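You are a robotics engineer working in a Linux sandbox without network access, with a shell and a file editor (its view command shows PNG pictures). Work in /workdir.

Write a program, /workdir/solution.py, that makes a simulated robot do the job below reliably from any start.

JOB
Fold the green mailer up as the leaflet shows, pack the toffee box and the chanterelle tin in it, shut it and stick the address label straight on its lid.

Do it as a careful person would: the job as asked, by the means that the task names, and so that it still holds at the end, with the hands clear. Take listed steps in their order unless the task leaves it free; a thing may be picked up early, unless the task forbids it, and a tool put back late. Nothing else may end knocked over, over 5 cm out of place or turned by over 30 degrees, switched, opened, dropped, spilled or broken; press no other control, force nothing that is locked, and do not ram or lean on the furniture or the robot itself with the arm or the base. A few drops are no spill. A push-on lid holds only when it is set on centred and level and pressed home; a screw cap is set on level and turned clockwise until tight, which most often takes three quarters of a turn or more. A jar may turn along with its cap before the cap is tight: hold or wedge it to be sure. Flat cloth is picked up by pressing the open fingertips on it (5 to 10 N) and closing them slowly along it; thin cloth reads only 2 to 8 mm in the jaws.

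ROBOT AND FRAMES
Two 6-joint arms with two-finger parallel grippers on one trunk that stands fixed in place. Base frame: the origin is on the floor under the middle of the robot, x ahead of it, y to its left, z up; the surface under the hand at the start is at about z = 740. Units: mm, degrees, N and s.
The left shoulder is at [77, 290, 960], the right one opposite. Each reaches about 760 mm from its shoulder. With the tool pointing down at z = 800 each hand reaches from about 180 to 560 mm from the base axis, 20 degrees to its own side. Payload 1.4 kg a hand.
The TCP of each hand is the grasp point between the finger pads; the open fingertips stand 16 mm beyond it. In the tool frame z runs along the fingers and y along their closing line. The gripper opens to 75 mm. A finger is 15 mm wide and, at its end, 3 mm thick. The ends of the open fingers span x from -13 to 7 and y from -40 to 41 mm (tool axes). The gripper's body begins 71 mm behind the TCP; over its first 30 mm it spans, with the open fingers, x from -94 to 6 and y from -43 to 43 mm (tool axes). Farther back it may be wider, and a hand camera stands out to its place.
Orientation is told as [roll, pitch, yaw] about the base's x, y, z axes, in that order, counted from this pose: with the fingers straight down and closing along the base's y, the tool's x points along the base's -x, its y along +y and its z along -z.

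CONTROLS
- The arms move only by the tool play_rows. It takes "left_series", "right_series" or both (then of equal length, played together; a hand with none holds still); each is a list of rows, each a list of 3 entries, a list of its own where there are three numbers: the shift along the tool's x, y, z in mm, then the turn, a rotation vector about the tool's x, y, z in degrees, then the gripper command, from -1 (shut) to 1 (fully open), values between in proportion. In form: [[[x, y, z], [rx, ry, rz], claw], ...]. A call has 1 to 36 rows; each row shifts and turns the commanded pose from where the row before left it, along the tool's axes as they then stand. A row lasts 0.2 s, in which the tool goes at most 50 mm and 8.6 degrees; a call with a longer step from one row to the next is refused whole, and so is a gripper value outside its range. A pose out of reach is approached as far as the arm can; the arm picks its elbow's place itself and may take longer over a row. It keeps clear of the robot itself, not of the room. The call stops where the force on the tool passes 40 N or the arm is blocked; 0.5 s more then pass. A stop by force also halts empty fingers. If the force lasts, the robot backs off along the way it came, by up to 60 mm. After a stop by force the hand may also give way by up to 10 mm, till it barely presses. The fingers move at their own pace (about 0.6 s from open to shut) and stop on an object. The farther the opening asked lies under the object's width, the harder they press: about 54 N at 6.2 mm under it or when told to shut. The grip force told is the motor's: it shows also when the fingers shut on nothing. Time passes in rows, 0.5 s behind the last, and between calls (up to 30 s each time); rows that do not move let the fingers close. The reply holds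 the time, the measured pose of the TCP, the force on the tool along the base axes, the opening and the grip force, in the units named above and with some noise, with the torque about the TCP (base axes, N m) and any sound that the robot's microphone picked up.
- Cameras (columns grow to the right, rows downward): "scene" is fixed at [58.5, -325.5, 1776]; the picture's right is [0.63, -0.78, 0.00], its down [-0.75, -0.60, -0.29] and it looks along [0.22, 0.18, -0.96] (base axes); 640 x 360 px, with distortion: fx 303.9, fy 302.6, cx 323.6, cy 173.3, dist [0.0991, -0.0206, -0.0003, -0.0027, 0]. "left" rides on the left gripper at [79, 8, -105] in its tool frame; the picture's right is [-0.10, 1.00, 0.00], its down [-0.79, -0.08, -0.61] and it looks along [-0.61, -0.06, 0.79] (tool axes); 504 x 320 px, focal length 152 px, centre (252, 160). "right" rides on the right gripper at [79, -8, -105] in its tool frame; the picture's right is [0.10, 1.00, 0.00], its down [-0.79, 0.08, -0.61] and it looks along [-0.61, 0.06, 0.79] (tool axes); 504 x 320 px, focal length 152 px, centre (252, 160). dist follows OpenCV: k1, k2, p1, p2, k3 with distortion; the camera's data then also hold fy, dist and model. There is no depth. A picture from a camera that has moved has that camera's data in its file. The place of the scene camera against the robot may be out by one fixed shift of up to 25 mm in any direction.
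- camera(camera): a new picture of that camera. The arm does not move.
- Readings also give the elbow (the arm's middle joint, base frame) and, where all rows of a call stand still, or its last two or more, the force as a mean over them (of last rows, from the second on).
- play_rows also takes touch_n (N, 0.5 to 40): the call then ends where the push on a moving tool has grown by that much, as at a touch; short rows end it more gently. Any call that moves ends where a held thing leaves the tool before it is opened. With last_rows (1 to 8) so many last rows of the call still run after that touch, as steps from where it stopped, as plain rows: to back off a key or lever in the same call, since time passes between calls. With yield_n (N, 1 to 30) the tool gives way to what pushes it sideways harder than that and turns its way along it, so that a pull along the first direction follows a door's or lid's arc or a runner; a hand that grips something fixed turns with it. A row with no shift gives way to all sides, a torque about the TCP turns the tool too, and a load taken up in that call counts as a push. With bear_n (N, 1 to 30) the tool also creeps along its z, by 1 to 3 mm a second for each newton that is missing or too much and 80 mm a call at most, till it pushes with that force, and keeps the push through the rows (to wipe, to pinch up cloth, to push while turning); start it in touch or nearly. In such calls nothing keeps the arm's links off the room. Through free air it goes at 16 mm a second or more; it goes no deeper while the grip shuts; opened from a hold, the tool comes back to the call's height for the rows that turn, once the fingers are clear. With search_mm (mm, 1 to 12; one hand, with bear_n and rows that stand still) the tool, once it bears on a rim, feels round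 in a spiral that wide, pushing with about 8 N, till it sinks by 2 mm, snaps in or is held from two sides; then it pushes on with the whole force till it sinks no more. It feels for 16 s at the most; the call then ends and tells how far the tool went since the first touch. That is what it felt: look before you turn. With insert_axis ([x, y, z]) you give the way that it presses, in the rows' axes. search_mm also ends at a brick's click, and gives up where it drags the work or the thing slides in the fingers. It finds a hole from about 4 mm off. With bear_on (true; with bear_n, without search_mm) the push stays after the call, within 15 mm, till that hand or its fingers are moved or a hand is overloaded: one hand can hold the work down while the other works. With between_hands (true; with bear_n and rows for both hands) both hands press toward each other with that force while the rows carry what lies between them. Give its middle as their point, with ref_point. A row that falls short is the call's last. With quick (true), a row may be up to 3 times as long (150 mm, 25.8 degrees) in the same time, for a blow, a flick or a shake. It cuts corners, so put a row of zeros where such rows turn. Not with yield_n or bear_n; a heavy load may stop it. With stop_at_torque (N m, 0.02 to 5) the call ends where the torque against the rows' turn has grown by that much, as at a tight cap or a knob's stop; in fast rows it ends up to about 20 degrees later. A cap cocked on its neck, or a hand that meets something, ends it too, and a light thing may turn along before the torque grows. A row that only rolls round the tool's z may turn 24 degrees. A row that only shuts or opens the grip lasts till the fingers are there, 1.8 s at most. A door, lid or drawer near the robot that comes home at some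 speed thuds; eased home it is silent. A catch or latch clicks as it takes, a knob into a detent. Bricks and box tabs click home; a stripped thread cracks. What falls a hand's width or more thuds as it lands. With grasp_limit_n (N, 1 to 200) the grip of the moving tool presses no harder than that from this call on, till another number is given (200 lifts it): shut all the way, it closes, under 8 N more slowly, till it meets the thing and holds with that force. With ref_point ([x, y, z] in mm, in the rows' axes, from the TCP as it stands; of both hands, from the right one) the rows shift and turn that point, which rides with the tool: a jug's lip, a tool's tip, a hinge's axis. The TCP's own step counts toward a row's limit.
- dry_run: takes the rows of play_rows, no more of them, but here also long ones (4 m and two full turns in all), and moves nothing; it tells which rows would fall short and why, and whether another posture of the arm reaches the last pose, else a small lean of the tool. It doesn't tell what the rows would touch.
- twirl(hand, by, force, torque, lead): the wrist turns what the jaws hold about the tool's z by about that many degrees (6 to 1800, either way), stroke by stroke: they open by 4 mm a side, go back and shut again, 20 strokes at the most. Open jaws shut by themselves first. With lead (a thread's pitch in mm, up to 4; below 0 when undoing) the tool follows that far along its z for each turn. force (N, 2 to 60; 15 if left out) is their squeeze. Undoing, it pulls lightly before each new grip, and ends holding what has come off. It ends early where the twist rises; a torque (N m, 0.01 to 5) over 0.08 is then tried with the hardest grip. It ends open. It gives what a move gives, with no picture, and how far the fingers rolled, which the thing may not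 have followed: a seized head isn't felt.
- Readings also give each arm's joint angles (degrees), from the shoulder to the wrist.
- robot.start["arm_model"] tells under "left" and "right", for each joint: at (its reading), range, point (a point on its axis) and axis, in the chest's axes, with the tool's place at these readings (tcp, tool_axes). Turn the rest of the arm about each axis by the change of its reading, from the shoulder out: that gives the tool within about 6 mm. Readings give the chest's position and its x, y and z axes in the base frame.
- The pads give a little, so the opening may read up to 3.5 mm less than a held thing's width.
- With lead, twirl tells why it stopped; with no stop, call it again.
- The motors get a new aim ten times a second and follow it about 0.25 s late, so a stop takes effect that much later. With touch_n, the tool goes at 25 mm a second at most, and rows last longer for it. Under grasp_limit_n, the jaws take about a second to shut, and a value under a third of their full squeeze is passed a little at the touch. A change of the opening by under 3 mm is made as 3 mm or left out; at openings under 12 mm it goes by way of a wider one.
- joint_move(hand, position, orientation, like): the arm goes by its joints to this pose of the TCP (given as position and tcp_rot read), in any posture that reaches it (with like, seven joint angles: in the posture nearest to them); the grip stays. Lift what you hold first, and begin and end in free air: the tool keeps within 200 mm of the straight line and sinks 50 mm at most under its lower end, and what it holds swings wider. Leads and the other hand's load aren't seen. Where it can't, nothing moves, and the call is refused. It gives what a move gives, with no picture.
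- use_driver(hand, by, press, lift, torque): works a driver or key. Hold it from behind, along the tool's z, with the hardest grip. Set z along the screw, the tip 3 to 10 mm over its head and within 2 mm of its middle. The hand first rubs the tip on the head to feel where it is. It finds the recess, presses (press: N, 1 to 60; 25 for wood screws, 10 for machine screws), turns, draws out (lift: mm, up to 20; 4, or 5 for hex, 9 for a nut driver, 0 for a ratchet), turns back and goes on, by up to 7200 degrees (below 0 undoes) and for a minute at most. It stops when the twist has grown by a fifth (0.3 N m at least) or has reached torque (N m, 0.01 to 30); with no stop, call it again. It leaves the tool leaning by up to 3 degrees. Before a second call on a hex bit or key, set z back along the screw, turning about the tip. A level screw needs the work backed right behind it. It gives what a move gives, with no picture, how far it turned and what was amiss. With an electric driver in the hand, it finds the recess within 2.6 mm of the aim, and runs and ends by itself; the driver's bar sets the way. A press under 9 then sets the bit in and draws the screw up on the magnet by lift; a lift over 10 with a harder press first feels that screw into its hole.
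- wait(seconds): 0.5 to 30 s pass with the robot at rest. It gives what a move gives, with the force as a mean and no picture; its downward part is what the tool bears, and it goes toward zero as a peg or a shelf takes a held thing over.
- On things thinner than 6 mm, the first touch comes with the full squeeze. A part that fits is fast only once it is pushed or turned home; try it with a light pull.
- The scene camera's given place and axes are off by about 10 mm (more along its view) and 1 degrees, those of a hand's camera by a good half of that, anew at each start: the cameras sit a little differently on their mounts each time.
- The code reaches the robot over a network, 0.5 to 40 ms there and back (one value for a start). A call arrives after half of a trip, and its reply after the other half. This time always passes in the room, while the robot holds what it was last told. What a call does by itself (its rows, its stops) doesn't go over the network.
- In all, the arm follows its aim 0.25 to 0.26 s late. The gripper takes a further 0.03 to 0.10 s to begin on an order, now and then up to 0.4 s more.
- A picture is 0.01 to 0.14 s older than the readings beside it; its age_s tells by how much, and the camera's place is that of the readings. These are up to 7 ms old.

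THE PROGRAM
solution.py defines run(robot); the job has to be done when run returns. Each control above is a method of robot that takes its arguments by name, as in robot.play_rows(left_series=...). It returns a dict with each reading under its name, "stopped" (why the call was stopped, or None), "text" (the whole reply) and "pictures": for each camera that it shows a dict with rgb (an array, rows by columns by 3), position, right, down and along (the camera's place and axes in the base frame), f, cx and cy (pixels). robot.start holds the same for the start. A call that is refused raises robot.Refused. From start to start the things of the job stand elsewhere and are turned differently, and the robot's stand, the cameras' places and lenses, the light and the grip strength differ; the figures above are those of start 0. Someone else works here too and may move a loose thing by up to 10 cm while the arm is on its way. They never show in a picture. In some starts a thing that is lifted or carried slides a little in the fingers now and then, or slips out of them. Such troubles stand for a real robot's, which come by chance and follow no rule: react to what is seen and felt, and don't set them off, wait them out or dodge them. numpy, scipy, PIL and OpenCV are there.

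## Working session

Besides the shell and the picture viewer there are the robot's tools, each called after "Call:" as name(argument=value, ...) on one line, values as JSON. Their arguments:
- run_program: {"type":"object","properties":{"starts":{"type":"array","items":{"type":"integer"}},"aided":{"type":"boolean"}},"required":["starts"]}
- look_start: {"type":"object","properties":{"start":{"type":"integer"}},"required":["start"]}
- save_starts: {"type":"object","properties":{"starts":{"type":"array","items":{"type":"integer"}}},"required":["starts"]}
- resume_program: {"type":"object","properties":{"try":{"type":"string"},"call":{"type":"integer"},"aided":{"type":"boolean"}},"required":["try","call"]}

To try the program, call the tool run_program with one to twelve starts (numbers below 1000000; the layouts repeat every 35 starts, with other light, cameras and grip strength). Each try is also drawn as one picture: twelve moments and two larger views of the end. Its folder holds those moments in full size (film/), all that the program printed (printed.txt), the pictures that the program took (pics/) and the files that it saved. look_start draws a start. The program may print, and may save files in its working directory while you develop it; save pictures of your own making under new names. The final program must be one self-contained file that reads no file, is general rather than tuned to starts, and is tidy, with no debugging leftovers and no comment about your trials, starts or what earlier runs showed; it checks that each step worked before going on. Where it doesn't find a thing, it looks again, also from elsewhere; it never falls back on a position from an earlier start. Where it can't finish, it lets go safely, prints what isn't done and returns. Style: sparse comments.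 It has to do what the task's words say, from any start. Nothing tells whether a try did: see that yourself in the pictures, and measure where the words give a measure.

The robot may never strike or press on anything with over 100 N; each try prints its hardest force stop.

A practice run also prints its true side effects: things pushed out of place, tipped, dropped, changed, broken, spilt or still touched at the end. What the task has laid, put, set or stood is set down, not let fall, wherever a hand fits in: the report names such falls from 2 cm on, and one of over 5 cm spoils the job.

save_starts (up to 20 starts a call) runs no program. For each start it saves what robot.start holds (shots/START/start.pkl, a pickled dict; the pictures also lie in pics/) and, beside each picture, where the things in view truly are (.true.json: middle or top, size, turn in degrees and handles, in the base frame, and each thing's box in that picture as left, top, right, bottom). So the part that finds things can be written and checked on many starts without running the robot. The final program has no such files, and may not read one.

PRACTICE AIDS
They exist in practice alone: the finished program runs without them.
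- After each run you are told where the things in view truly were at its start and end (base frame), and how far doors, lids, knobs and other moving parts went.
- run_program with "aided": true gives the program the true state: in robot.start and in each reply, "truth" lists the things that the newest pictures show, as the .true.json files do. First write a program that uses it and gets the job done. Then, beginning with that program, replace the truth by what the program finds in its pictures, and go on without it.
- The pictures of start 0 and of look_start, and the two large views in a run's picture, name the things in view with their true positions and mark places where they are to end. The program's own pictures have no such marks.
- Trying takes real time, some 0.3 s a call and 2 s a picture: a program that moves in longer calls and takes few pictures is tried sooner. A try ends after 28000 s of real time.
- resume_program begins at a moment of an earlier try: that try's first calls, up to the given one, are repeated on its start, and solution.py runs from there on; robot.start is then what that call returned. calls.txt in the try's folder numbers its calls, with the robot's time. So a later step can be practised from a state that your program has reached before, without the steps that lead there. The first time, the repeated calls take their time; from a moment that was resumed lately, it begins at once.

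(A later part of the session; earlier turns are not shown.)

View /workdir/runs/110_start222/film.png

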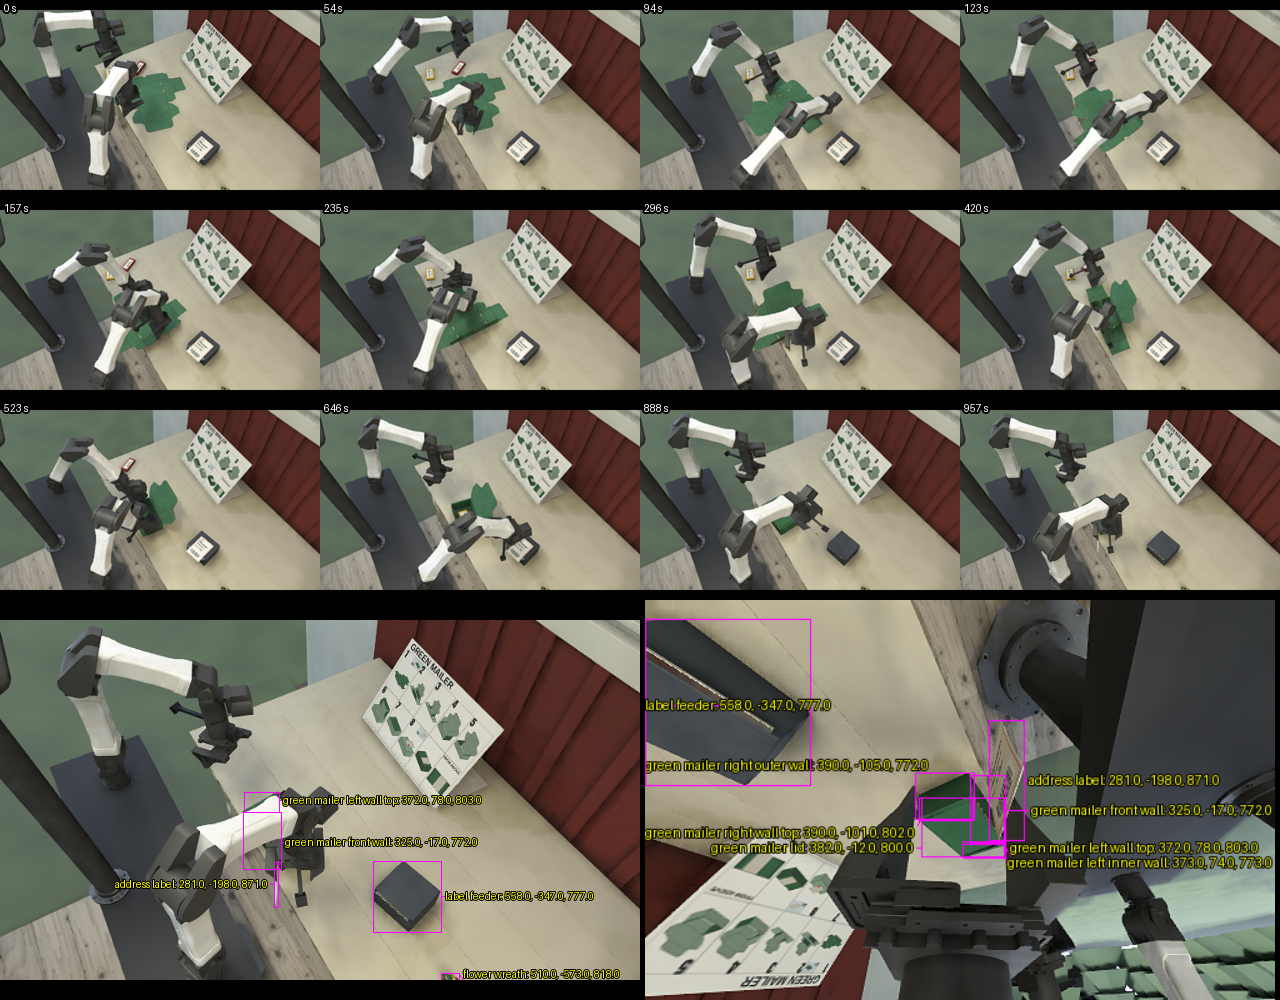

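```bash
cd /workdir; ls; ls runs | tail -20; cmp solution.py /tmp/main_110.py && echo same; wc -l src/*.py solution.py
```

```text
dev
main.py
pics
runs
shots
solution.py
src
start0
108_start134
108_start135
108_start137
108_start138
108_start140
108_start141
108_start161
109_start135
110_start210
110_start213
110_start214
110_start215
110_start216
110_start219
110_start222
110_start224
110_start225
110_start227
110_start228
110_start234
same
   393 src/a_base.py
   408 src/b_vision.py
   299 src/c_moves.py
   133 src/d_plan.py
   296 src/e_bench.py
   567 src/f_job.py
  2096 solution.py
  4192 total
```

```bash
cd /workdir; cat src/f_job.py
```

```text
# ----------------------------------------------------------------- the job

ATTEMPTS = 5
HAND = {LEFT: "left", RIGHT: "right"}
ONE_PLY, TWO_PLY, WING_PLY = (0.8, 6), (5, 14), 2.6
SPOTS = lifted(grid(np.arange(180, 620, 15), np.arange(60, 780, 15)), TABLE)
LOOKOUTS = lifted(grid((280, 420, 560), (140, 290, 440, 590)), TABLE)


def expect(condition, trouble):
    if not condition:
        raise Setback(trouble)


class Job(Bench):
    crease_depth = 162
    feeder_shift = np.zeros(3)

    def steps(self):
        return [("find the mailer, the goods and the label", self.survey),
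                ("make room for folding", self.make_room),
                ("raise the front wall", self.raise_front),
                ("raise the back wall", self.raise_back),
                ("fold the right ears in", lambda: self.fold_ears(RIGHT)),
                ("fold the left ears in", lambda: self.fold_ears(LEFT)),
                ("fold the left side wall", lambda: self.fold_side(LEFT)),
                ("fold the right side wall", lambda: self.fold_side(RIGHT)),
                *((f"pack the {name}", lambda name=name: self.pack(name)) for name in GOODS),
                ("fold the lid's flaps", self.fold_flaps),
                ("shut the lid", self.shut),
                ("stick the label on", self.stick_label),
                ("rub the label down", self.rub_label)]

    def attempt(self, step):
        for again in range(ATTEMPTS):
            try:
                if again and self.site:
                    self.withdraw()
                    self.locate()
                step()
                return True
            except (Setback, ValueError, self.hands.robot.Refused) as trouble:
                print(f"Setback: {trouble}.")
        return False

    def survey(self):
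        views = self.tour(SURVEY)
        mailer = calibrate(self.hands.arms, views, find_card(views, {}))
        expect(mailer, "the flat mailer was not found")
        label = find_label(views[1:8:2]) or find_label(views[1::2])
        expect(label, "the label was not found")
        self.mailer, self.label, self.site = mailer, label, Site(self.arms, label, table_edges(views), mailer)
        self.places, place = {}, None
        for name, stage in STAGES.items():
            self.places[name] = place = self.site.choose(stage, place)
        self.places["nudging"] = self.site.choose(NUDGING, self.places["front wall"])
        for name in GOODS:
            self.goods[name] = find_good(views, name) or self.seek(name, LOOKOUTS.mean(0))

    # The goods

    def seek(self, name, around):
        """Looks for one of the goods with the left hand's camera, if need be all over that side of the table."""
        found = find_good([View(self.hands, self.arms[LEFT])], name)
        for spot in [around - 40 * X, *LOOKOUTS[np.argsort(norm(LOOKOUTS - around))]]:
            if not found:
                self.fly(LEFT, self.above(spot, 170))
                found = find_good([View(self.hands, self.arms[LEFT])], name)
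        expect(found, f"the {name} is not to be seen")
        return found

    def see_good(self, name):
        """Finds one of the goods anew; False if it did not lie where it was expected."""
        expected = self.goods[name].origin
        self.goods[name] = self.seek(name, expected)
        return norm(self.goods[name].origin - expected) < 20

    def above(self, point, height, down=0):
        return self.arms[LEFT].eased(BASE.put([pose((*point[:2], height), force=(0, 0, -down))]))[0]

    def grasp(self, name, spot=None):
        """The frame and tilt to take one of the goods by, here or at another spot; None if it is out of reach."""
        arm, box, options = self.arms[LEFT], Frame.on_table(*self.places["packing"]), []
        around = np.vstack([good_points(*good) for good in self.goods.items() if good[0] != name] + [BASE.origin])
        lying = self.goods[name] if spot is None else Frame(spot, self.goods[name].R)
        for frame in (lying.sub(deg=deg) for deg in (90, -90)):
            for tilt in range(-10, 41, 5):
                poses = frame.put(pick_up(tilt, OPEN).poses)
                margin = min(arm.margin(poses + box.put(lay_in(tilt, 3, OPEN).poses)),
                             self.site.room(gripper_points(poses)), *(clearance(p, around) for p in poses))
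                options.append((min(margin, 12) - abs(tilt - 15) / 20, frame, tilt))
        score, *best = max(options, key=lambda option: option[0])
        return best if score > 3 else None

    def parking(self, name, points):
        """How bad the best spot is that one of the goods can be slid to, clear of these points; and that spot."""
        here, spots, busy = self.goods[name].origin, SPOTS[:, :2], cKDTree(points[:, :2])
        others = [good_points(*good) for good in self.goods.items() if good[0] != name]
        in_way = cKDTree(np.vstack(others + [card_points(self.mailer, self.folds)])[:, :2])
        ways = here[:2] + (spots - here[:2]) * np.linspace(0, 1, 12)[:, None, None]
        passing = in_way.query(ways)[0]
        reach = norm(spots - self.arms[LEFT].base[:2])
        lack = [100 - busy.query(spots)[0], 5 * (60 - self.site.inland(spots)), 90 - passing[-1],
                (min(60, passing[0, 0]) - passing.min(0)) / 2, reach - 420, 250 - reach]
        cost = 10 * np.maximum(lack, 0).sum(0) + norm(spots - here[:2])
        best = next((i for i in np.argsort(cost)[:40] if self.grasp(name, SPOTS[i])), cost.argmin())
        return cost[best], SPOTS[best]

    def feel_top(self, point, height):
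        """Sets the fingertip straight down on something of about this height; gives the height it met."""
        arm = self.arms[LEFT]
        self.hands.go(arm, [self.above(point, height + 15)])
        for _ in range(3):
            top = self.above(point, height)
            self.hands.go(arm, [shifted(top, -Z * (4 + 4 * arm.give(top, -Z)))], 8)
            height = arm.now.p[2] - TABLE
            if arm.now.p[2] > arm.goal.p[2] + 3:
                break
        return height

    def slide(self, name, spot):
        arm, height = self.arms[LEFT], GOODS[name][2]
        self.make_way(RIGHT, gripper_points([self.above(p, height) for p in (self.goods[name].origin, spot)]))
        self.fly(LEFT, self.above(self.goods[name].origin, 95))
        if self.see_good(name):
            way = np.linspace(self.goods[name].origin, spot, 8)
            heights = np.linspace(self.feel_top(way[0], height), height, 8)
            self.hands.go(arm, [self.above(p, z, 12) for p, z in zip(way, heights)], 12)
            self.hands.go(arm, [self.above(spot, height, 5), self.above(spot, height), self.above(spot, height + 10),
                                self.above(spot, 110)])
            self.goods[name] = Frame(spot, self.goods[name].R)
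            self.see_good(name)

    def arrange(self, points, wanted=None):
        """Slides the goods clear of these points, and the wanted one to where it can be taken."""
        def distance(name, points):
            return cKDTree(points[:, :2]).query(good_points(name, self.goods[name])[:, :2])[0].min()

        for _ in range(6):
            moves = [(*self.parking(name, points), name) for name in self.goods
                     if distance(name, points) < 28 or name == wanted and not self.grasp(name)]
            if not moves:
                return
            _, spot, name = min(moves, key=lambda move: move[0])
            way = np.linspace(self.goods[name].origin, spot, 20)
            for other in set(self.goods) - {name}:
                if distance(other, way) < min(50, distance(other, way[:1]) - 5):
                    name, spot = other, self.parking(other, np.vstack([points, way]))[1]
            if norm(spot - self.goods[name].origin) < 20:
                return
            self.slide(name, spot)

    def make_room(self):
        route = self.site.route(self.mailer.place, self.places["nudging"], {})
        points = [placed(card_points(LOCAL, {}), route).reshape(-1, 3)]
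        for name in list(STAGES)[:6]:
            cloud = self.site.cloud(stage_moves(STAGES[name]), STAGES[name].folds)
            points.append(placed(cloud[cloud[:, 2] < 35], self.places[name][None])[0])
        self.arrange(thinned(np.vstack(points)))

    def grip_good(self, pick, frame):
        self.play(pick, pick.hover, pick.enter, frame=frame)
        self.hands.grip(self.arms[LEFT], 0, grasp_limit_n=20)
        self.hands.wait(1)

    def take_good(self, name):
        """Grips one of the goods and lifts it; gives the hand's tilt."""
        arm, width = self.arms[LEFT], GOODS[name][1]
        for _ in range(4):
            if not self.grasp(name):
                self.arrange(card_points(self.mailer, self.folds), name)
            expect(self.grasp(name), f"the {name} is out of reach")
            frame, tilt = self.grasp(name)
            hover = frame.put(pick_up(tilt, OPEN).hover)
            self.make_way(RIGHT, gripper_points(hover))
            self.fly(LEFT, hover[0])
            if self.see_good(name) and self.grasp(name) and abs(wrap(self.grasp(name)[0].heading - frame.heading)) < 25:
                break
        else:
            raise Setback(f"the {name} does not stay in place")
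        frame, pick = self.grasp(name)[0], pick_up(tilt, OPEN)
        self.grip_good(pick, frame)
        expect(abs(arm.gap - width + 1.5) < 5, f"the jaws missed the {name}")
        self.loads[LEFT] = frame.put(pick.leave + pick.work + pick.enter[::-1] + pick.hover)
        self.handled.add(name)
        self.play(pick, pick.leave, frame=frame)
        return tilt

    def look_in(self, name):
        """A view into the box; whether one of the goods shows inside it, and whether on its left wall."""
        def area(ys, z):
            spots = self.mailer.world(block(np.arange(-48, 49, 4), ys, [z]))
            return 16 * view.sample(coloured(view, name), view.pixels(spots), 0).sum()

        length, width, _ = GOODS[name]
        self.fly(LEFT, self.mailer.put([pose((-5, 20, 100), 0, 15, 90, width + 10)])[0])
        view = View(self.hands, self.arms[LEFT])
        return view, area(np.arange(-80, 81, 4), 30) > 0.12 * length * width, area((90, 94), 68) > 60

    def set_down(self, lay):
        self.play(lay, lay.work)
        self.loads.pop(LEFT, None)
        self.hands.grip(self.arms[LEFT], lay.leave[0].gap, grasp_limit_n=200)
        self.play(lay, lay.leave)

    def resettle(self, name, height):
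        """Puts right one of the goods that has slipped out over the box; False if it is not there."""
        view, inside, leaning = self.look_in(name)
        if leaning:
            self.perform(TIP_IN, 1)
            view, inside, _ = self.look_in(name)
        lying = inside and find_good([view], name, height)
        if lying and abs(sin(lying.heading - self.mailer.heading)) > cos(30):
            gap = GOODS[name][1] + 12
            self.grip_good(pick_up(15, gap), lying.sub(deg=90 * np.sign(wrap(self.mailer.heading - lying.heading))))
            self.set_down(lay_in(15, height, gap))
        return inside

    def pack(self, name):
        arm, width = self.arms[LEFT], GOODS[name][1]
        height = 3 + sum(size[2] for other, size in GOODS.items() if other not in self.goods)

        def check_grip():
            if arm.gap < width - 8:
                del self.loads[LEFT]
                raise Setback(f"the {name} slipped out")

        if LEFT in self.holds or not self.stands_well("packing"):
            self.take_to("packing", TWO_PLY)
            self.release(LEFT)
        if not (name in self.handled and self.resettle(name, height)):
            lay = lay_in(self.take_good(name), height, width + 10)
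            check_grip()
            self.approach(lay)
            check_grip()
            self.play(lay, lay.hover, lay.enter)
            check_grip()
            self.play(lay, lay.work[:1])
            check_grip()
            self.set_down(lay)
        _, inside, leaning = self.look_in(name)
        expect(inside and not leaning, f"the {name} does not lie in the box")
        del self.goods[name]

    # The mailer

    def rating(self, stage, place):
        return self.site.rate(stage_moves(stage._replace(carrier=None)), stage.folds, place[None])[0]

    def stands_well(self, stage):
        here, planned = self.mailer.place, self.places[stage]
        return near(here, planned, 25, 8) and self.rating(STAGES[stage], here) > min(31, self.rating(STAGES[stage], planned) - 5)

    def take_to(self, stage, thickness):
        carrier = STAGES[stage].carrier
        self.release(-carrier.side)
        self.hold(carrier, thickness)
        self.folds["front"] = 90
        self.carry(carrier.side, self.places[stage])

    def lift_flap(self, stroke):
        """Feels for the table beside a flap, then nudges it till the fingertip stays on its edge all the way up."""
        arm, offset = self.arms[stroke.side], 0
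        for _ in range(4):
            self.approach(stroke)
            self.play(stroke, stroke.hover, stroke.enter, frame=self.mailer.sub(offset * Z))
            offset = np.clip(arm.now.p[2] - TABLE + 0.5, -12, 5)
            self.play(stroke, stroke.work, frame=self.mailer.sub(offset * Z))
            if abs(self.mailer.local(arm.now.p)[0]) > abs(stroke.work[-1].p[0]) - 7:
                self.hands.wait(3)
                return self.play(stroke, stroke.leave)
            self.play(stroke, stroke.hover)
        raise Setback("the flap does not come up from the table")

    def raise_front(self):
        if self.folds.get("front", 0) > 75:
            return
        if self.folds.get("front", 0) < 15:
            self.drag(self.places["nudging"])
            self.hold(FRONT_HOLD)
            self.lift_flap(FRONT_NUDGE)
            self.folds["front"] = 8
        if not near(self.places["nudging"], self.places["front wall"], 8, 3):
            self.release(LEFT)
            self.drag(self.places["front wall"])
        self.hold(FRONT_HOLD)
        self.worked = ["front"]
        self.perform(FRONT_RAISE, 8)
        self.folds["front"] = WALLS_UP["front"]
        self.release(LEFT)
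        self.stand_by(LEFT)
        self.locate()
        expect(self.folds["front"] > 75, "the front wall did not stay up")

    def raise_back(self):
        if not self.stands_well("back wall") and self.arms[LEFT].margin(self.mailer.put(LEFT_PINCH.poses)) > 2:
            self.take_to("back wall", ONE_PLY)
            self.release(LEFT)
        self.worked = ["back", "lid", "left back ear", "right back ear"]
        if self.folds.get("back", 0) < 25:
            self.hold(TUCK_HOLD)
            self.lift_flap(TUCK_NUDGE)
            self.folds["tuck"] = 8
        self.hold(BACK_HOLD)
        self.approach(BACK_RAISE)
        self.play(BACK_RAISE, BACK_RAISE.poses)
        self.folds = {**WALLS_UP, "front": self.folds["front"]}
        crease = crease_back(self.crease_depth)
        self.drive(crease, 10)
        self.hands.wait(10)
        self.play(crease, crease.leave)
        self.release(RIGHT)
        self.stand_by(RIGHT)
        self.locate()
        self.crease_depth += np.clip(1.5 * (92 - self.folds["back"]), 0, 10) * (self.folds["back"] > 70)
        expect(self.folds["back"] > 86, "the back wall did not stay upright")

    def fold_ears(self, side):
        self.take_to("right ears" if side == RIGHT else "left side", ONE_PLY)
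        self.press_ears(side, 60)

    def press_ears(self, side, below):
        """Folds in those ears of one side that stand at less than this angle."""
        for end, name in ((1, f"{HAND[side]} back ear"), (-1, f"{HAND[side]} front ear")):
            for least in below, 60, 60:
                if self.folds[name] < least:
                    self.worked = [name]
                    self.perform(fold_ear(side, end, min(self.folds[name], WALLS_UP[name])), 6, self.arms[-side])
                    self.folds[name] = EARS_IN[name]
                    self.locate()
            expect(self.folds[name] > 60, f"the {name} did not stay in")

    def roll_side(self, side):
        """Rolls a side wall in and leaves it pinched."""
        arm, holder = self.arms[side], self.arms[-side]
        under, roll = slip_under(side), roll_wall(side)
        if side in self.rolled and self.folds.get(f"{HAND[side]} outer", 0) < 25:  # an ear may be blocking the wall
            self.press_ears(side, 180)
        if self.folds["back"] < 88 and side == LEFT:
            self.perform(level_ear(self.folds["back"]), 2)
            self.folds["back"] = TRAY["back"]
        self.approach(under)
        held, grip, edge = holder.goal, self.mailer.origin - holder.now.p, self.mailer.world((0, -side * HALF_WIDTH, 0))

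        def hold(p):
            self.hands.go(holder, [p], 5)
            self.mailer = Frame.on_table(*(holder.now.p + grip)[:2], self.mailer.heading)

        tip = turn(self.mailer.R[:, 0], 5 if side == LEFT else -8)
        hold(Pose(edge + tip @ (held.p - edge), tip @ held.R, 0, 2 * Z))
        self.play(under, under.hover, under.enter)
        hold(held)
        self.hands.heard = ""
        self.rolled.add(side)
        self.play(roll, roll.enter)
        self.worked = [f"{HAND[side]} outer"]
        if not self.hands.go(arm, self.mailer.put(roll.work), 2):  # the tabs' snap can stop the hands
            self.play(roll, roll.work[-1:])
        self.holds[side] = roll
        self.hands.wait(1)
        for height in 11, 22:
            if arm.gap > TWO_PLY[1]:
                self.hands.go(arm, self.mailer.put([astride(height, 32, 0, 42), astride(height, 0, 0, 42)], side), 3)
                self.hands.wait(1)
        hold(held)
        expect(TWO_PLY[0] < arm.gap < TWO_PLY[1], "the side wall did not roll in")
        self.folds.update({name: TRAY[name] for name in TRAY if name.startswith((HAND[side], "front", "back"))})

    def fold_side(self, side):
        self.take_to(f"{HAND[side]} side", ONE_PLY if side == LEFT else TWO_PLY)
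        if f"{HAND[side]} inner" in self.folds:
            self.hold(pinch_side(side), TWO_PLY)
        else:
            self.roll_side(side)
        for gap, push in (9.2, 14), (9.7, 16), (8.7, 18), (9.2, 20):
            if "click" not in self.hands.heard:
                self.seat_tabs(side, gap, push)
        self.release(side)
        expect("click" in self.hands.heard, "the wall's tabs did not click home")

    def seat_tabs(self, side, gap, push):
        """The jaws, barely pinching, keep the tabs over their slots while the palm presses them in."""
        def go(step, *specs):
            self.hands.go(self.arms[side], self.mailer.put([astride(*spec) for spec in specs], side), step)
            self.hands.wait(1)

        go(4, (20, 14))
        go(4, (20, gap))
        go(1.5, (9, gap, push))
        go(3, (9, 14, push), (20, 14))

    @property
    def lid_angle(self):
        return self.folds["back"] - 90 + self.folds["lid"]

    def crease_wing(self, side):
        """Folds a wing flat onto the lid and keeps hold of both."""
        stroke = fold_wing(side)
        for _ in range(3):
            self.release(side)
            self.approach(stroke)
            self.play(stroke, stroke.hover, stroke.enter)
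            self.drive(stroke, 3, self.arms[-side])
            self.holds[side] = stroke
            if self.arms[side].gap > WING_PLY:
                self.folds[f"{HAND[side]} wing"] = 170
                return self.hands.wait(3)
        raise Setback(f"the {HAND[side]} wing did not fold")

    def fold_flaps(self):
        self.stand_by(LEFT)
        self.locate("lid")
        grab = grab_lid(max(self.lid_angle, -25))
        if self.arms[RIGHT].margin(self.mailer.put(grab.poses)) < 5:
            self.take_to("packing", TWO_PLY)
            self.release(LEFT)
        self.worked = ["tuck", "left wing", "right wing"]
        self.hold(grab, ONE_PLY)
        self.folds["lid"] = LID_WORK
        self.carry(RIGHT, self.places["flaps"])
        if self.folds["tuck"] < 55:
            self.perform(fold_tuck(), 6)
            self.folds["tuck"] = 75
        for side in LEFT, RIGHT:
            self.crease_wing(side)
        self.release(RIGHT)
        self.folds["right wing"] = 100
        self.carry(LEFT, self.places["shutting"])
        self.release(LEFT)
        self.folds.update({"left wing": 100, "lid": -5})
        self.stand_by(LEFT)
        self.locate("lid")
        expect(min(self.folds["left wing"], self.folds["right wing"]) > 70 and self.folds["tuck"] > 50, "a flap did not stay folded")

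    def place_box(self, stage):
        """Shoves the box to a better place for this stage, if it stands badly."""
        for _ in range(3):
            here = self.rating(stage, self.mailer.place)
            if here > 30:
                return
            place = self.site.choose(stage._replace(carrier=None), self.mailer.place)
            if self.rating(stage, place) < here + 8:
                return
            self.release(LEFT)
            self.shove(place)

    def see_lid(self):
        self.locate("lid", "tuck")

    def shut(self):
        self.see_lid()
        self.place_box(STAGES["shutting"])
        press = press_lid()
        if self.lid_angle < 68:
            self.hold(BACKSTOP)
            self.approach(tuck_in(self.lid_angle, 70))
            tuck = tuck_in(self.lid_angle, 70)
            self.play(tuck, tuck.hover, tuck.enter)
            self.drive(tuck, 5)
        else:
            self.approach(press)
            self.play(press, press.hover, press.enter)
        self.play(press, press.work)
        self.release(LEFT)
        self.hands.wait(12)
        self.play(press, press.leave)
        self.folds = dict(SHUT)
        for side in self.arms:
            self.stand_by(side)
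        self.see_lid()
        expect(self.lid_angle > 82 and self.folds["tuck"] > 75, "the lid did not stay shut")
        self.folds = dict(SHUT)

    # The label

    def see_label(self):
        """Finds the label anew with the right hand's camera."""
        found = find_label([View(self.hands, self.arms[RIGHT])])
        for spot in [] if found else BASE.put(SURVEY[1:5], RIGHT):
            self.fly(RIGHT, spot)
            found = find_label([View(self.hands, self.arms[RIGHT])])
            if found:
                break
        expect(found, "the label is not to be seen on its feeder")
        stayed = near(found.place, self.label.place, 15, 8)
        self.label = self.site.label = found
        return stayed

    def peeling(self):
        """The pitch and yaw of the hand that best reach the label, and the room it then has to the robot's platform."""
        def rate(pitch, yaw):
            arm, poses = self.arms[RIGHT], self.label.put(peel(pitch, yaw).poses)
            points = gripper_points(map(arm.commanded, poses))
            margin = min(arm.margin(poses[:-1]), self.site.room(points, feeder=False), 10)
            return margin - abs(pitch - 25) / 10 + yaw / 60, pitch, yaw, platform_room(points).min()
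        return max(rate(pitch, yaw) for pitch in range(15, 46, 5) for yaw in (90, -90))[1:]

    def free_tab(self):
        """Eases the feeder away from the robot, a corner at a time, if the hand has no room at the tab."""
        arm = self.arms[RIGHT]
        for _ in range(8):
            if self.peeling()[2] > 0 or norm(self.feeder_shift) > 38:
                return
            push = push_feeder(1 if self.label.heading > 0 else -1)
            self.fly(RIGHT, self.label.put(push.hover)[0])
            if self.see_label():
                self.fly(RIGHT, self.label.put(push.hover)[0])
                self.play(push, push.enter, frame=self.label)
                for p in push.work:
                    if self.label.local(arm.now.p)[0] < FEEDER_FRONT + 14:
                        self.play(push, [p], frame=self.label)
                self.play(push, push.leave, frame=self.label)
                before = self.label.origin
                self.see_label()
                self.feeder_shift = self.feeder_shift + self.label.origin - before

    def take_label(self):
        """Peels the label off its feeder while the left hand holds the box; gives the yaw of the grip."""
        arm = self.arms[RIGHT]
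        for _ in range(4):
            self.free_tab()
            pitch, yaw, _ = self.peeling()
            self.place_box(labelling(yaw))
            self.hold(BOX_HOLD)
            stroke = peel(pitch, yaw)
            self.fly(RIGHT, self.label.put(stroke.hover)[0])
            if self.see_label() and self.peeling()[2] > -2:
                break
        stroke = peel(min(pitch, self.peeling()[0]), yaw)
        self.fly(RIGHT, self.label.put(stroke.hover)[0])
        self.play(stroke, stroke.enter, stroke.work, frame=self.label)
        self.hands.wait(1)
        self.hands.go(arm, self.label.put(stroke.leave[:2]) + arm.eased(self.label.put(stroke.leave[2:])), 8)
        expect(View(self.hands, arm).whiteness(self.label) < 0.5, "the label stayed on its feeder")
        self.loads[RIGHT] = self.label.sub(-LABEL_PLACE).put(lay_label(yaw).poses)
        return yaw

    def stick_label(self):
        lay = lay_label(self.take_label())
        expect(self.hands.travel({self.arms[RIGHT]: self.mailer.put(lay.hover)}), "the label could not be carried over")
        self.look()
        self.play(lay, lay.hover, lay.enter)
        del self.loads[RIGHT]
        self.play(lay, lay.work)
        self.play(lay, lay.leave)

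    def rub_label(self):
        self.stand_by(RIGHT)
        self.locate()
        expect(View(self.hands, self.arms[RIGHT]).whiteness(self.mailer.sub(LABEL_PLACE)) > 0.5, "the label is not on the lid")
        self.release(LEFT)
        self.fly(LEFT, self.mailer.put(wipe(0).hover)[0])
        for stroke in wipe(0), wipe(-24), wipe(24):
            self.play(stroke, stroke.poses)
        self.stand_by(LEFT)
        self.see_lid()
        expect(self.lid_angle > 82, "the lid has come open")


def run(robot):
    job = Job(robot)
    steps = job.steps()
    while steps and job.attempt(steps[0][1]):
        steps.pop(0)
    if job.site:
        job.attempt(job.withdraw)
    print("Not done: " + "; ".join(what for what, _ in steps) + "." if steps else "Done.")
```

```bash
cd /workdir; cat src/a_base.py
```

```text
"""Fold the green mailer, pack it, shut it and stick the address label on its lid."""
from collections import namedtuple
from functools import lru_cache

import cv2
import numpy as np
from scipy.ndimage import map_coordinates
from scipy.spatial import ConvexHull, cKDTree
from scipy.spatial.transform import Rotation

TABLE = 740.0
X, Y, Z = np.eye(3)
POINTING_DOWN = np.diag([-1.0, 1.0, -1.0])
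TIP = np.array([1.5, 0.0, 16.0])
OPEN = 75.0
JOINT_STIFFNESS = np.array([400, 360, 300, 14, 14, 11.0])  # N m / rad
TILTS = np.array(sorted(range(-30, 55, 5), key=abs))[:, None]
PLATFORM_FRONT, PLATFORM_BOTTOM, PLATFORM_TOP = 162, 785, 850


class Setback(Exception):
    """Something went wrong; the step may be tried again."""


# ---------------------------------------------------------------- geometry

def vec(*values):
    return np.array(values, float)


def sin(deg):
    return np.sin(np.radians(deg))


def cos(deg):
    return np.cos(np.radians(deg))


def wrap(deg):
    return (deg + 180) % 360 - 180


def norm(v):
    return np.linalg.norm(v, axis=-1)


def turn(axis, deg=None):
    """Rotation about an axis; without an angle the axis is a rotation vector in degrees."""
    length = norm(axis)
    if length < 1e-9:
        return np.eye(3)
    x, y, z = np.asarray(axis) / length
    cross = np.array([[0, -z, y], [z, 0, -x], [-y, x, 0]])
    deg = length if deg is None else deg
    return np.eye(3) + sin(deg) * cross + (1 - cos(deg)) * cross @ cross


def rotvec(R):
    return Rotation.from_matrix(R).as_rotvec(degrees=True)


def grid(*axes):
    return np.stack(np.meshgrid(*axes, indexing="ij"), -1).reshape(-1, len(axes))


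def block(xs, ys, zs):
    return grid(xs, ys, zs).astype(float)


def interpolated(keys, spacing=(15, 15, 6)):
    parts = [np.linspace(a, b, int(np.abs((b - a) / spacing).max()) + 2)[1:] for a, b in zip(keys, keys[1:])]
    return np.vstack([keys[0], *parts])


Pose = namedtuple("Pose", "p R gap force")


def pose(at, pitch=0, lean=0, yaw=0, gap=0, force=(0, 0, 0), finger=0):
    """A fingertip pose, told for the left hand; the right hand takes its mirror image.

    The tip leads away from the robot by pitch and toward the other hand by lean; yaw swings
    the camera outward. With finger = -1 or 1 the place is that of one finger, not the middle.
    """
    axis = vec(np.tan(np.radians(pitch)), -np.tan(np.radians(lean)), -1)
    tilt = turn(np.cross(-Z, axis), np.degrees(np.arccos(1 / norm(axis))))
    R = tilt @ turn(Z, -yaw) @ POINTING_DOWN
    return Pose(vec(*at) - finger * gap / 2 * R[:, 1], R, gap, vec(*force))


def shifted(p, by, **changes):
    return p._replace(p=p.p + by, **changes)


class Frame:
    def __init__(self, origin, R):
        self.origin, self.R = origin, R

    @classmethod
    def on_table(cls, x, y, heading, height=0):
        return cls(vec(x, y, TABLE + height), turn(Z, heading))

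    @property
    def heading(self):
        return np.degrees(np.arctan2(self.R[1, 0], self.R[0, 0]))

    @property
    def place(self):
        return vec(*self.origin[:2], self.heading)

    def world(self, points):
        return np.asarray(points, float) @ self.R.T + self.origin

    def local(self, points):
        return (np.asarray(points, float) - self.origin) @ self.R

    def sub(self, at=(0, 0, 0), axis=Z, deg=0):
        return Frame(self.world(at), self.R @ turn(axis, deg))

    def put(self, poses, side=1):
        m = vec(1, side, 1)
        return [Pose(self.world(p.p * m), self.R @ (p.R * np.outer(m, m)), p.gap, self.R @ (p.force * m))
                for p in poses]


BASE = Frame.on_table(0, 0, 0)


def camera_frame(picture):
    axes = np.array([picture[name] for name in ("right", "down", "along")]).T
    return Frame(vec(*picture["position"]), Rotation.from_matrix(axes).as_matrix())


def gripper_parts(gap):
    """Corners of the gripper's convex parts, in the tool's axes from the fingertip."""
    outline = [(-3.5, 16, 2.5), (-13, 4, 5), (-30, -15, 10), (-52, -41, 19), (-91, -53, 27)]
    parts = [np.vstack([block([x, 7], [s * gap / 2, s * min(gap / 2 + thick, 62)], [z]) for x, z, thick in pair])
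             for s in (1, -1) for pair in (outline[:4], outline[3:])]
    parts += [block([-94, 8], [-48, 48], [-62, -90]), block([-73, -13], [-30, 30], [-90, -200]),
              block([0, 80], [-8, 8], [-110, -124]), block([72, 100], [-22, 22], [-100, -128])]
    return [part - TIP for part in parts]


@lru_cache(maxsize=None)
def gripper_shape(gap):
    """Points on the gripper, and the faces of each of its parts."""
    parts = gripper_parts(gap)
    points = [(part + np.roll(part, shift, 0)) / 2 for part in parts for shift in (0, 1, 4)]
    return np.vstack(points), [ConvexHull(part).equations for part in parts]


def gripper_points(poses):
    return np.vstack([gripper_shape(round(p.gap))[0] @ p.R.T + p.p for p in poses])


def clearance(p, points):
    """How far the gripper keeps from the points, at least."""
    local = (points - p.p) @ p.R
    local = np.vstack([local[norm(local) < 260], 260 * Z])
    return min((local @ faces[:, :3].T + faces[:, 3]).max(1).min() for faces in gripper_shape(round(p.gap))[1])


# -------------------------------------------------------------------- arms

class Arm:
    """Kinematics of one arm, with the joint and camera offsets found by calibration."""

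    def __init__(self, start, name):
        self.name, self.side = name, 1 if name == "left" else -1
        model, chest = start["arm_model"][name], np.array(start["chest position"])
        used = [0, 1, 3, 4, 5, 6]
        points, axes = np.array(model["point"])[used] + chest, np.array(model["axis"])[used]
        tcp, R = np.array(model["tcp"]) + chest, np.array(model["tool_axes"]).T
        wrist = points[5] + axes[5] * ((points[4] - points[5]) @ axes[5])
        self.base = points[0] * (1, 1, 0)
        self.shoulder = vec(norm((points[1] - self.base)[:2]), 0, points[1][2])
        self.links = norm(np.diff([points[1], points[2], points[3], wrist], axis=0))
        self.hand = (tcp - wrist) @ R + TIP
        self.limits = np.tile([-360.0, 360.0], (6, 1))
        now = self.inverse(tcp + R @ TIP, R)[0]
        sense = np.sign((self.forward(now)[3] * axes).sum(1))[:, None]
        span = np.array(model["range"])[used] - np.array(model["at"])[used, None]
        self.limits = np.sort(now[:, None] + sense * span)
        self.offsets, self.mount, self.stand = np.zeros(6), np.zeros(6), Frame(np.zeros(3), np.eye(3))
        self.table = None  # the table's colour in this arm's camera
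        self.read(start)
        self.command, self.goal = self.reading, self.now
        tip, R = self.reading
        camera = camera_frame(start["pictures"][name])
        self.seat = Frame((camera.origin - tip) @ R, R.T @ camera.R)

    def forward(self, q):
        """Fingertip, tool axes, joint places and joint axes at these angles."""
        swing = turn(Z, q[0])
        places = [self.base, self.base + swing @ self.shoulder]
        for length, slope in zip(self.links, np.cumsum(q[1:4])):
            places.append(places[-1] + swing @ vec(sin(slope), 0, cos(slope)) * length)
        wrist = swing @ turn(Y, slope)
        R = wrist @ turn(X, q[4]) @ turn(Z, q[5])
        axes = [Z] + [swing[:, 1]] * 3 + [wrist[:, 0], R[:, 2]]
        return places[-1] + R @ self.hand, R, np.array(places + places[-1:]), np.array(axes)

    def inverse(self, p, R):
        """Joint angles and their least distance from a limit; takes stacks of poses too."""
        w = p - R @ self.hand - self.base
        swing = np.arctan2(w[..., 1], w[..., 0])
        c, s = np.cos(swing)[..., None], np.sin(swing)[..., None]
        ahead, across = c * R[..., 0, :] + s * R[..., 1, :], c * R[..., 1, :] - s * R[..., 0, :]
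        slope = np.arctan2(ahead[..., 2], R[..., 2, 2]) % (2 * np.pi)
        a, b, last = self.links
        r = norm(w[..., :2]) - self.shoulder[0] - last * np.sin(slope)
        z = w[..., 2] - self.shoulder[2] - last * np.cos(slope)
        bend = np.arccos(np.clip((r * r + z * z - a * a - b * b) / (2 * a * b), -1, 1))
        upper = np.arctan2(r, z) - np.arctan2(b * np.sin(bend), a + b * np.cos(bend))
        q = np.degrees(np.stack([swing, upper, bend, slope - upper - bend, -np.arcsin(across[..., 2].clip(-1, 1)),
                                 np.arctan2(across[..., 0], across[..., 1])], -1))
        margin = np.minimum(q - self.limits[:, 0], self.limits[:, 1] - q).min(-1)
        return q, np.minimum(margin, (a + b - np.hypot(r, z)) / 2)

    def solve(self, p, R):
        """Motor angles that truly bring the fingertip to this pose, and their margin."""
        q, margin = self.inverse(self.stand.local(p), self.stand.R.T @ R)
        q = q - self.offsets
        return q, np.minimum(margin, np.minimum(q - self.limits[:, 0], self.limits[:, 1] - q).min(-1))

    def margin(self, poses):
        return self.solve(np.array([p.p for p in poses]), np.array([p.R for p in poses]))[1].min()

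    def aim(self, goal):
        """Motor angles for a pose, wound up so that the soft joints push with its force."""
        q = self.solve(goal.p, goal.R)[0]
        tip, _, places, axes = self.forward(q)
        return q + np.degrees(np.cross(axes, (tip - places) / 1000) @ goal.force / JOINT_STIFFNESS)

    def commanded(self, goal):
        return Pose(*self.forward(self.aim(goal))[:2], goal.gap, goal.force)

    def give(self, goal, way):
        """By how many millimetres a newton more winds the joints up along a way."""
        tips = [self.commanded(goal._replace(force=force)).p for force in (way, 0 * way)]
        return (tips[0] - tips[1]) @ way

    def true_pose(self, q):
        tip, R = self.forward(q + self.offsets)[:2]
        return Pose(self.stand.world(tip), self.stand.R @ R, self.gap, np.zeros(3))

    @property
    def now(self):
        return self.true_pose(self.joints)

    def motion(self, first):
        """What takes things that were held at a former pose along with the hand."""
        spin = self.now.R @ first.R.T
        return Frame(self.now.p - spin @ first.p, spin)

    def read(self, reply):
        R = Rotation.from_euler("xyz", reply[self.name + "_tcp_rot"], degrees=True).as_matrix() @ POINTING_DOWN
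        self.reading = np.array(reply[self.name + "_position"]) + R @ TIP, R
        self.joints = self.inverse(*self.reading)[0]
        self.gap = reply[self.name + "_finger_gap"]

    def eased(self, poses):
        """The poses, tilted as little as brings them well within reach."""
        out = np.mean([p.p for p in poses], 0) - self.base
        tilts = Rotation.from_rotvec(TILTS * np.cross(out, Z) / norm(out[:2]), degrees=True).as_matrix()
        margins = self.solve(np.array([p.p for p in poses]), tilts[:, None] @ np.array([p.R for p in poses]))[1]
        return [p._replace(R=tilts[np.minimum(margins.min(1), 10).argmax()] @ p.R) for p in poses]

    def sweep(self, poses):
        """The poses that the hand passes on its way, joint by joint, through these."""
        angles, gap = [self.solve(p.p, p.R)[0] for p in poses], max(p.gap for p in poses)
        return [self.true_pose(q)._replace(gap=gap) for q in interpolated(angles, (2.5, 2.5, 3, 6, 6, 8))]

    def hull(self):
        """Convex parts of the gripper and the arm where they are now."""
        p = self.now
        joints = self.stand.world(self.forward(self.joints + self.offsets)[2][1:5])
        cube = block([-42, 42], [-42, 42], [-42, 42])
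        return ([part @ p.R.T + p.p for part in gripper_parts(self.gap)]
                + [np.vstack([a + cube, b + cube]) for a, b in zip(joints, joints[1:])])


class Hands:
    """Plays fingertip poses on both arms and keeps track of what they were last told."""

    def __init__(self, robot):
        self.robot = robot
        self.left, self.right = self.arms = [Arm(robot.start, name) for name in ("left", "right")]
        self.heard = ""

    def update(self, reply):
        for arm in self.arms:
            arm.read(reply)
        self.heard += "".join(line for line in reply.get("text", "").splitlines() if line.startswith("heard"))
        return reply

    def other(self, arm):
        return self.right if arm is self.left else self.left

    def wait(self, seconds):
        self.update(self.robot.wait(seconds=seconds))

    def go(self, arm, poses, step=15, **options):
        return self.play({arm: self.straight(arm, poses, step)}, **options)

    def go_both(self, paths, step=15):
        return self.play({arm: self.straight(arm, poses, step) for arm, poses in paths.items()})

    def travel(self, paths):
        """Moves through free air, joint by joint, so that the way is always within reach."""
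        return self.play({arm: self.by_joints(arm, poses) for arm, poses in paths.items()})

    def grip(self, arm, gap, **options):
        return self.go(arm, [arm.goal._replace(gap=gap)], **options)

    def drive(self, arm, poses, step, most, holder=None):
        """Follows poses against a resistance, aiming beyond each by what the fingertip stayed behind before.

        With a holder, the poses go along with that hand as it gives way.
        """
        lead, first = np.zeros(3), holder and holder.now
        for p in poses:
            if holder:
                p, = holder.motion(first).put([p])
            if not self.go(arm, [shifted(p, lead * p.force.any())], step):
                return False
            lead += 0.7 * (p.p - arm.now.p)
            lead *= min(1, most * arm.give(p, lead / norm(lead)) / norm(lead))
        return True

    @staticmethod
    def between(start, end, step):
        spin = rotvec(start[1].T @ end[1])
        n = int(max(norm(end[0] - start[0]) / step, norm(spin) / 8)) + 1
        return [(start[0] + (end[0] - start[0]) * t, start[1] @ turn(spin * t)) for t in np.arange(1, n + 1) / n]

    def straight(self, arm, poses, step):
        path, last = [], arm.command
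        for arm.goal in poses:
            end = arm.commanded(arm.goal)[:2]
            path += [(*p, arm.goal.gap) for p in self.between(last, end, step)]
            last = end
        return path

    def by_joints(self, arm, poses):
        path, last = [], arm.command
        for arm.goal in poses:
            q0, q1 = arm.inverse(*last)[0], arm.aim(arm.goal)
            n = int(np.abs((q1 - q0) * (1.5, 1.5, 1.5, 1, 1, 1)).max() / 7) + 1
            for q in np.linspace(q0, q1, n + 1)[1:]:
                path += [(*p, arm.goal.gap) for p in self.between(last, arm.forward(q)[:2], 46)]
                last = path[-1][:2]
        return path

    @staticmethod
    def rows(arm, path):
        rows, (p0, R0) = [], arm.command
        for p, R, gap in path:
            shift = ((p - R @ TIP) - (p0 - R0 @ TIP)) @ R0
            rows.append([shift.tolist(), rotvec(R0.T @ R).tolist(), float(np.clip(gap / OPEN * 2 - 1, -1, 1))])
            p0, R0 = p, R
        return rows

    def play(self, paths, **options):
        """Plays the paths together; False if a hand was stopped for good or fell short."""
        for _ in range(4):
            n = max(map(len, paths.values()))
            paths = {arm: path + path[-1:] * (n - len(path)) for arm, path in paths.items()}
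            for first in range(0, n, 36):
                part = {arm: path[first:first + 36] for arm, path in paths.items()}
                series = {arm.name + "_series": self.rows(arm, path) for arm, path in part.items()}
                reply = self.update(self.robot.play_rows(**series, **options))
                for arm, path in part.items():
                    arm.command = path[-1][:2]
                short = "short by" in reply["text"]
                if reply["stopped"] or short:
                    break
            else:
                return True
            # After a stop the robot counts further rows from where the hands are.
            for arm in self.arms if reply["stopped"] else part:
                arm.command = arm.reading
            if short or "left the tool" not in reply["stopped"]:
                return False
            done = first + np.argmin(sum(norm([p[0] - arm.reading[0] for p in path]) for arm, path in part.items()))
            paths = {arm: self.between_rows(arm, path[done:]) for arm, path in paths.items()}
            for arm in set(self.arms) - set(paths):
                paths[arm] = self.straight(arm, [arm.goal], 15)
        return False

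    def between_rows(self, arm, path):
        return [(*p, path[0][2]) for p in self.between(arm.command, path[0], 15)] + path[1:]
```

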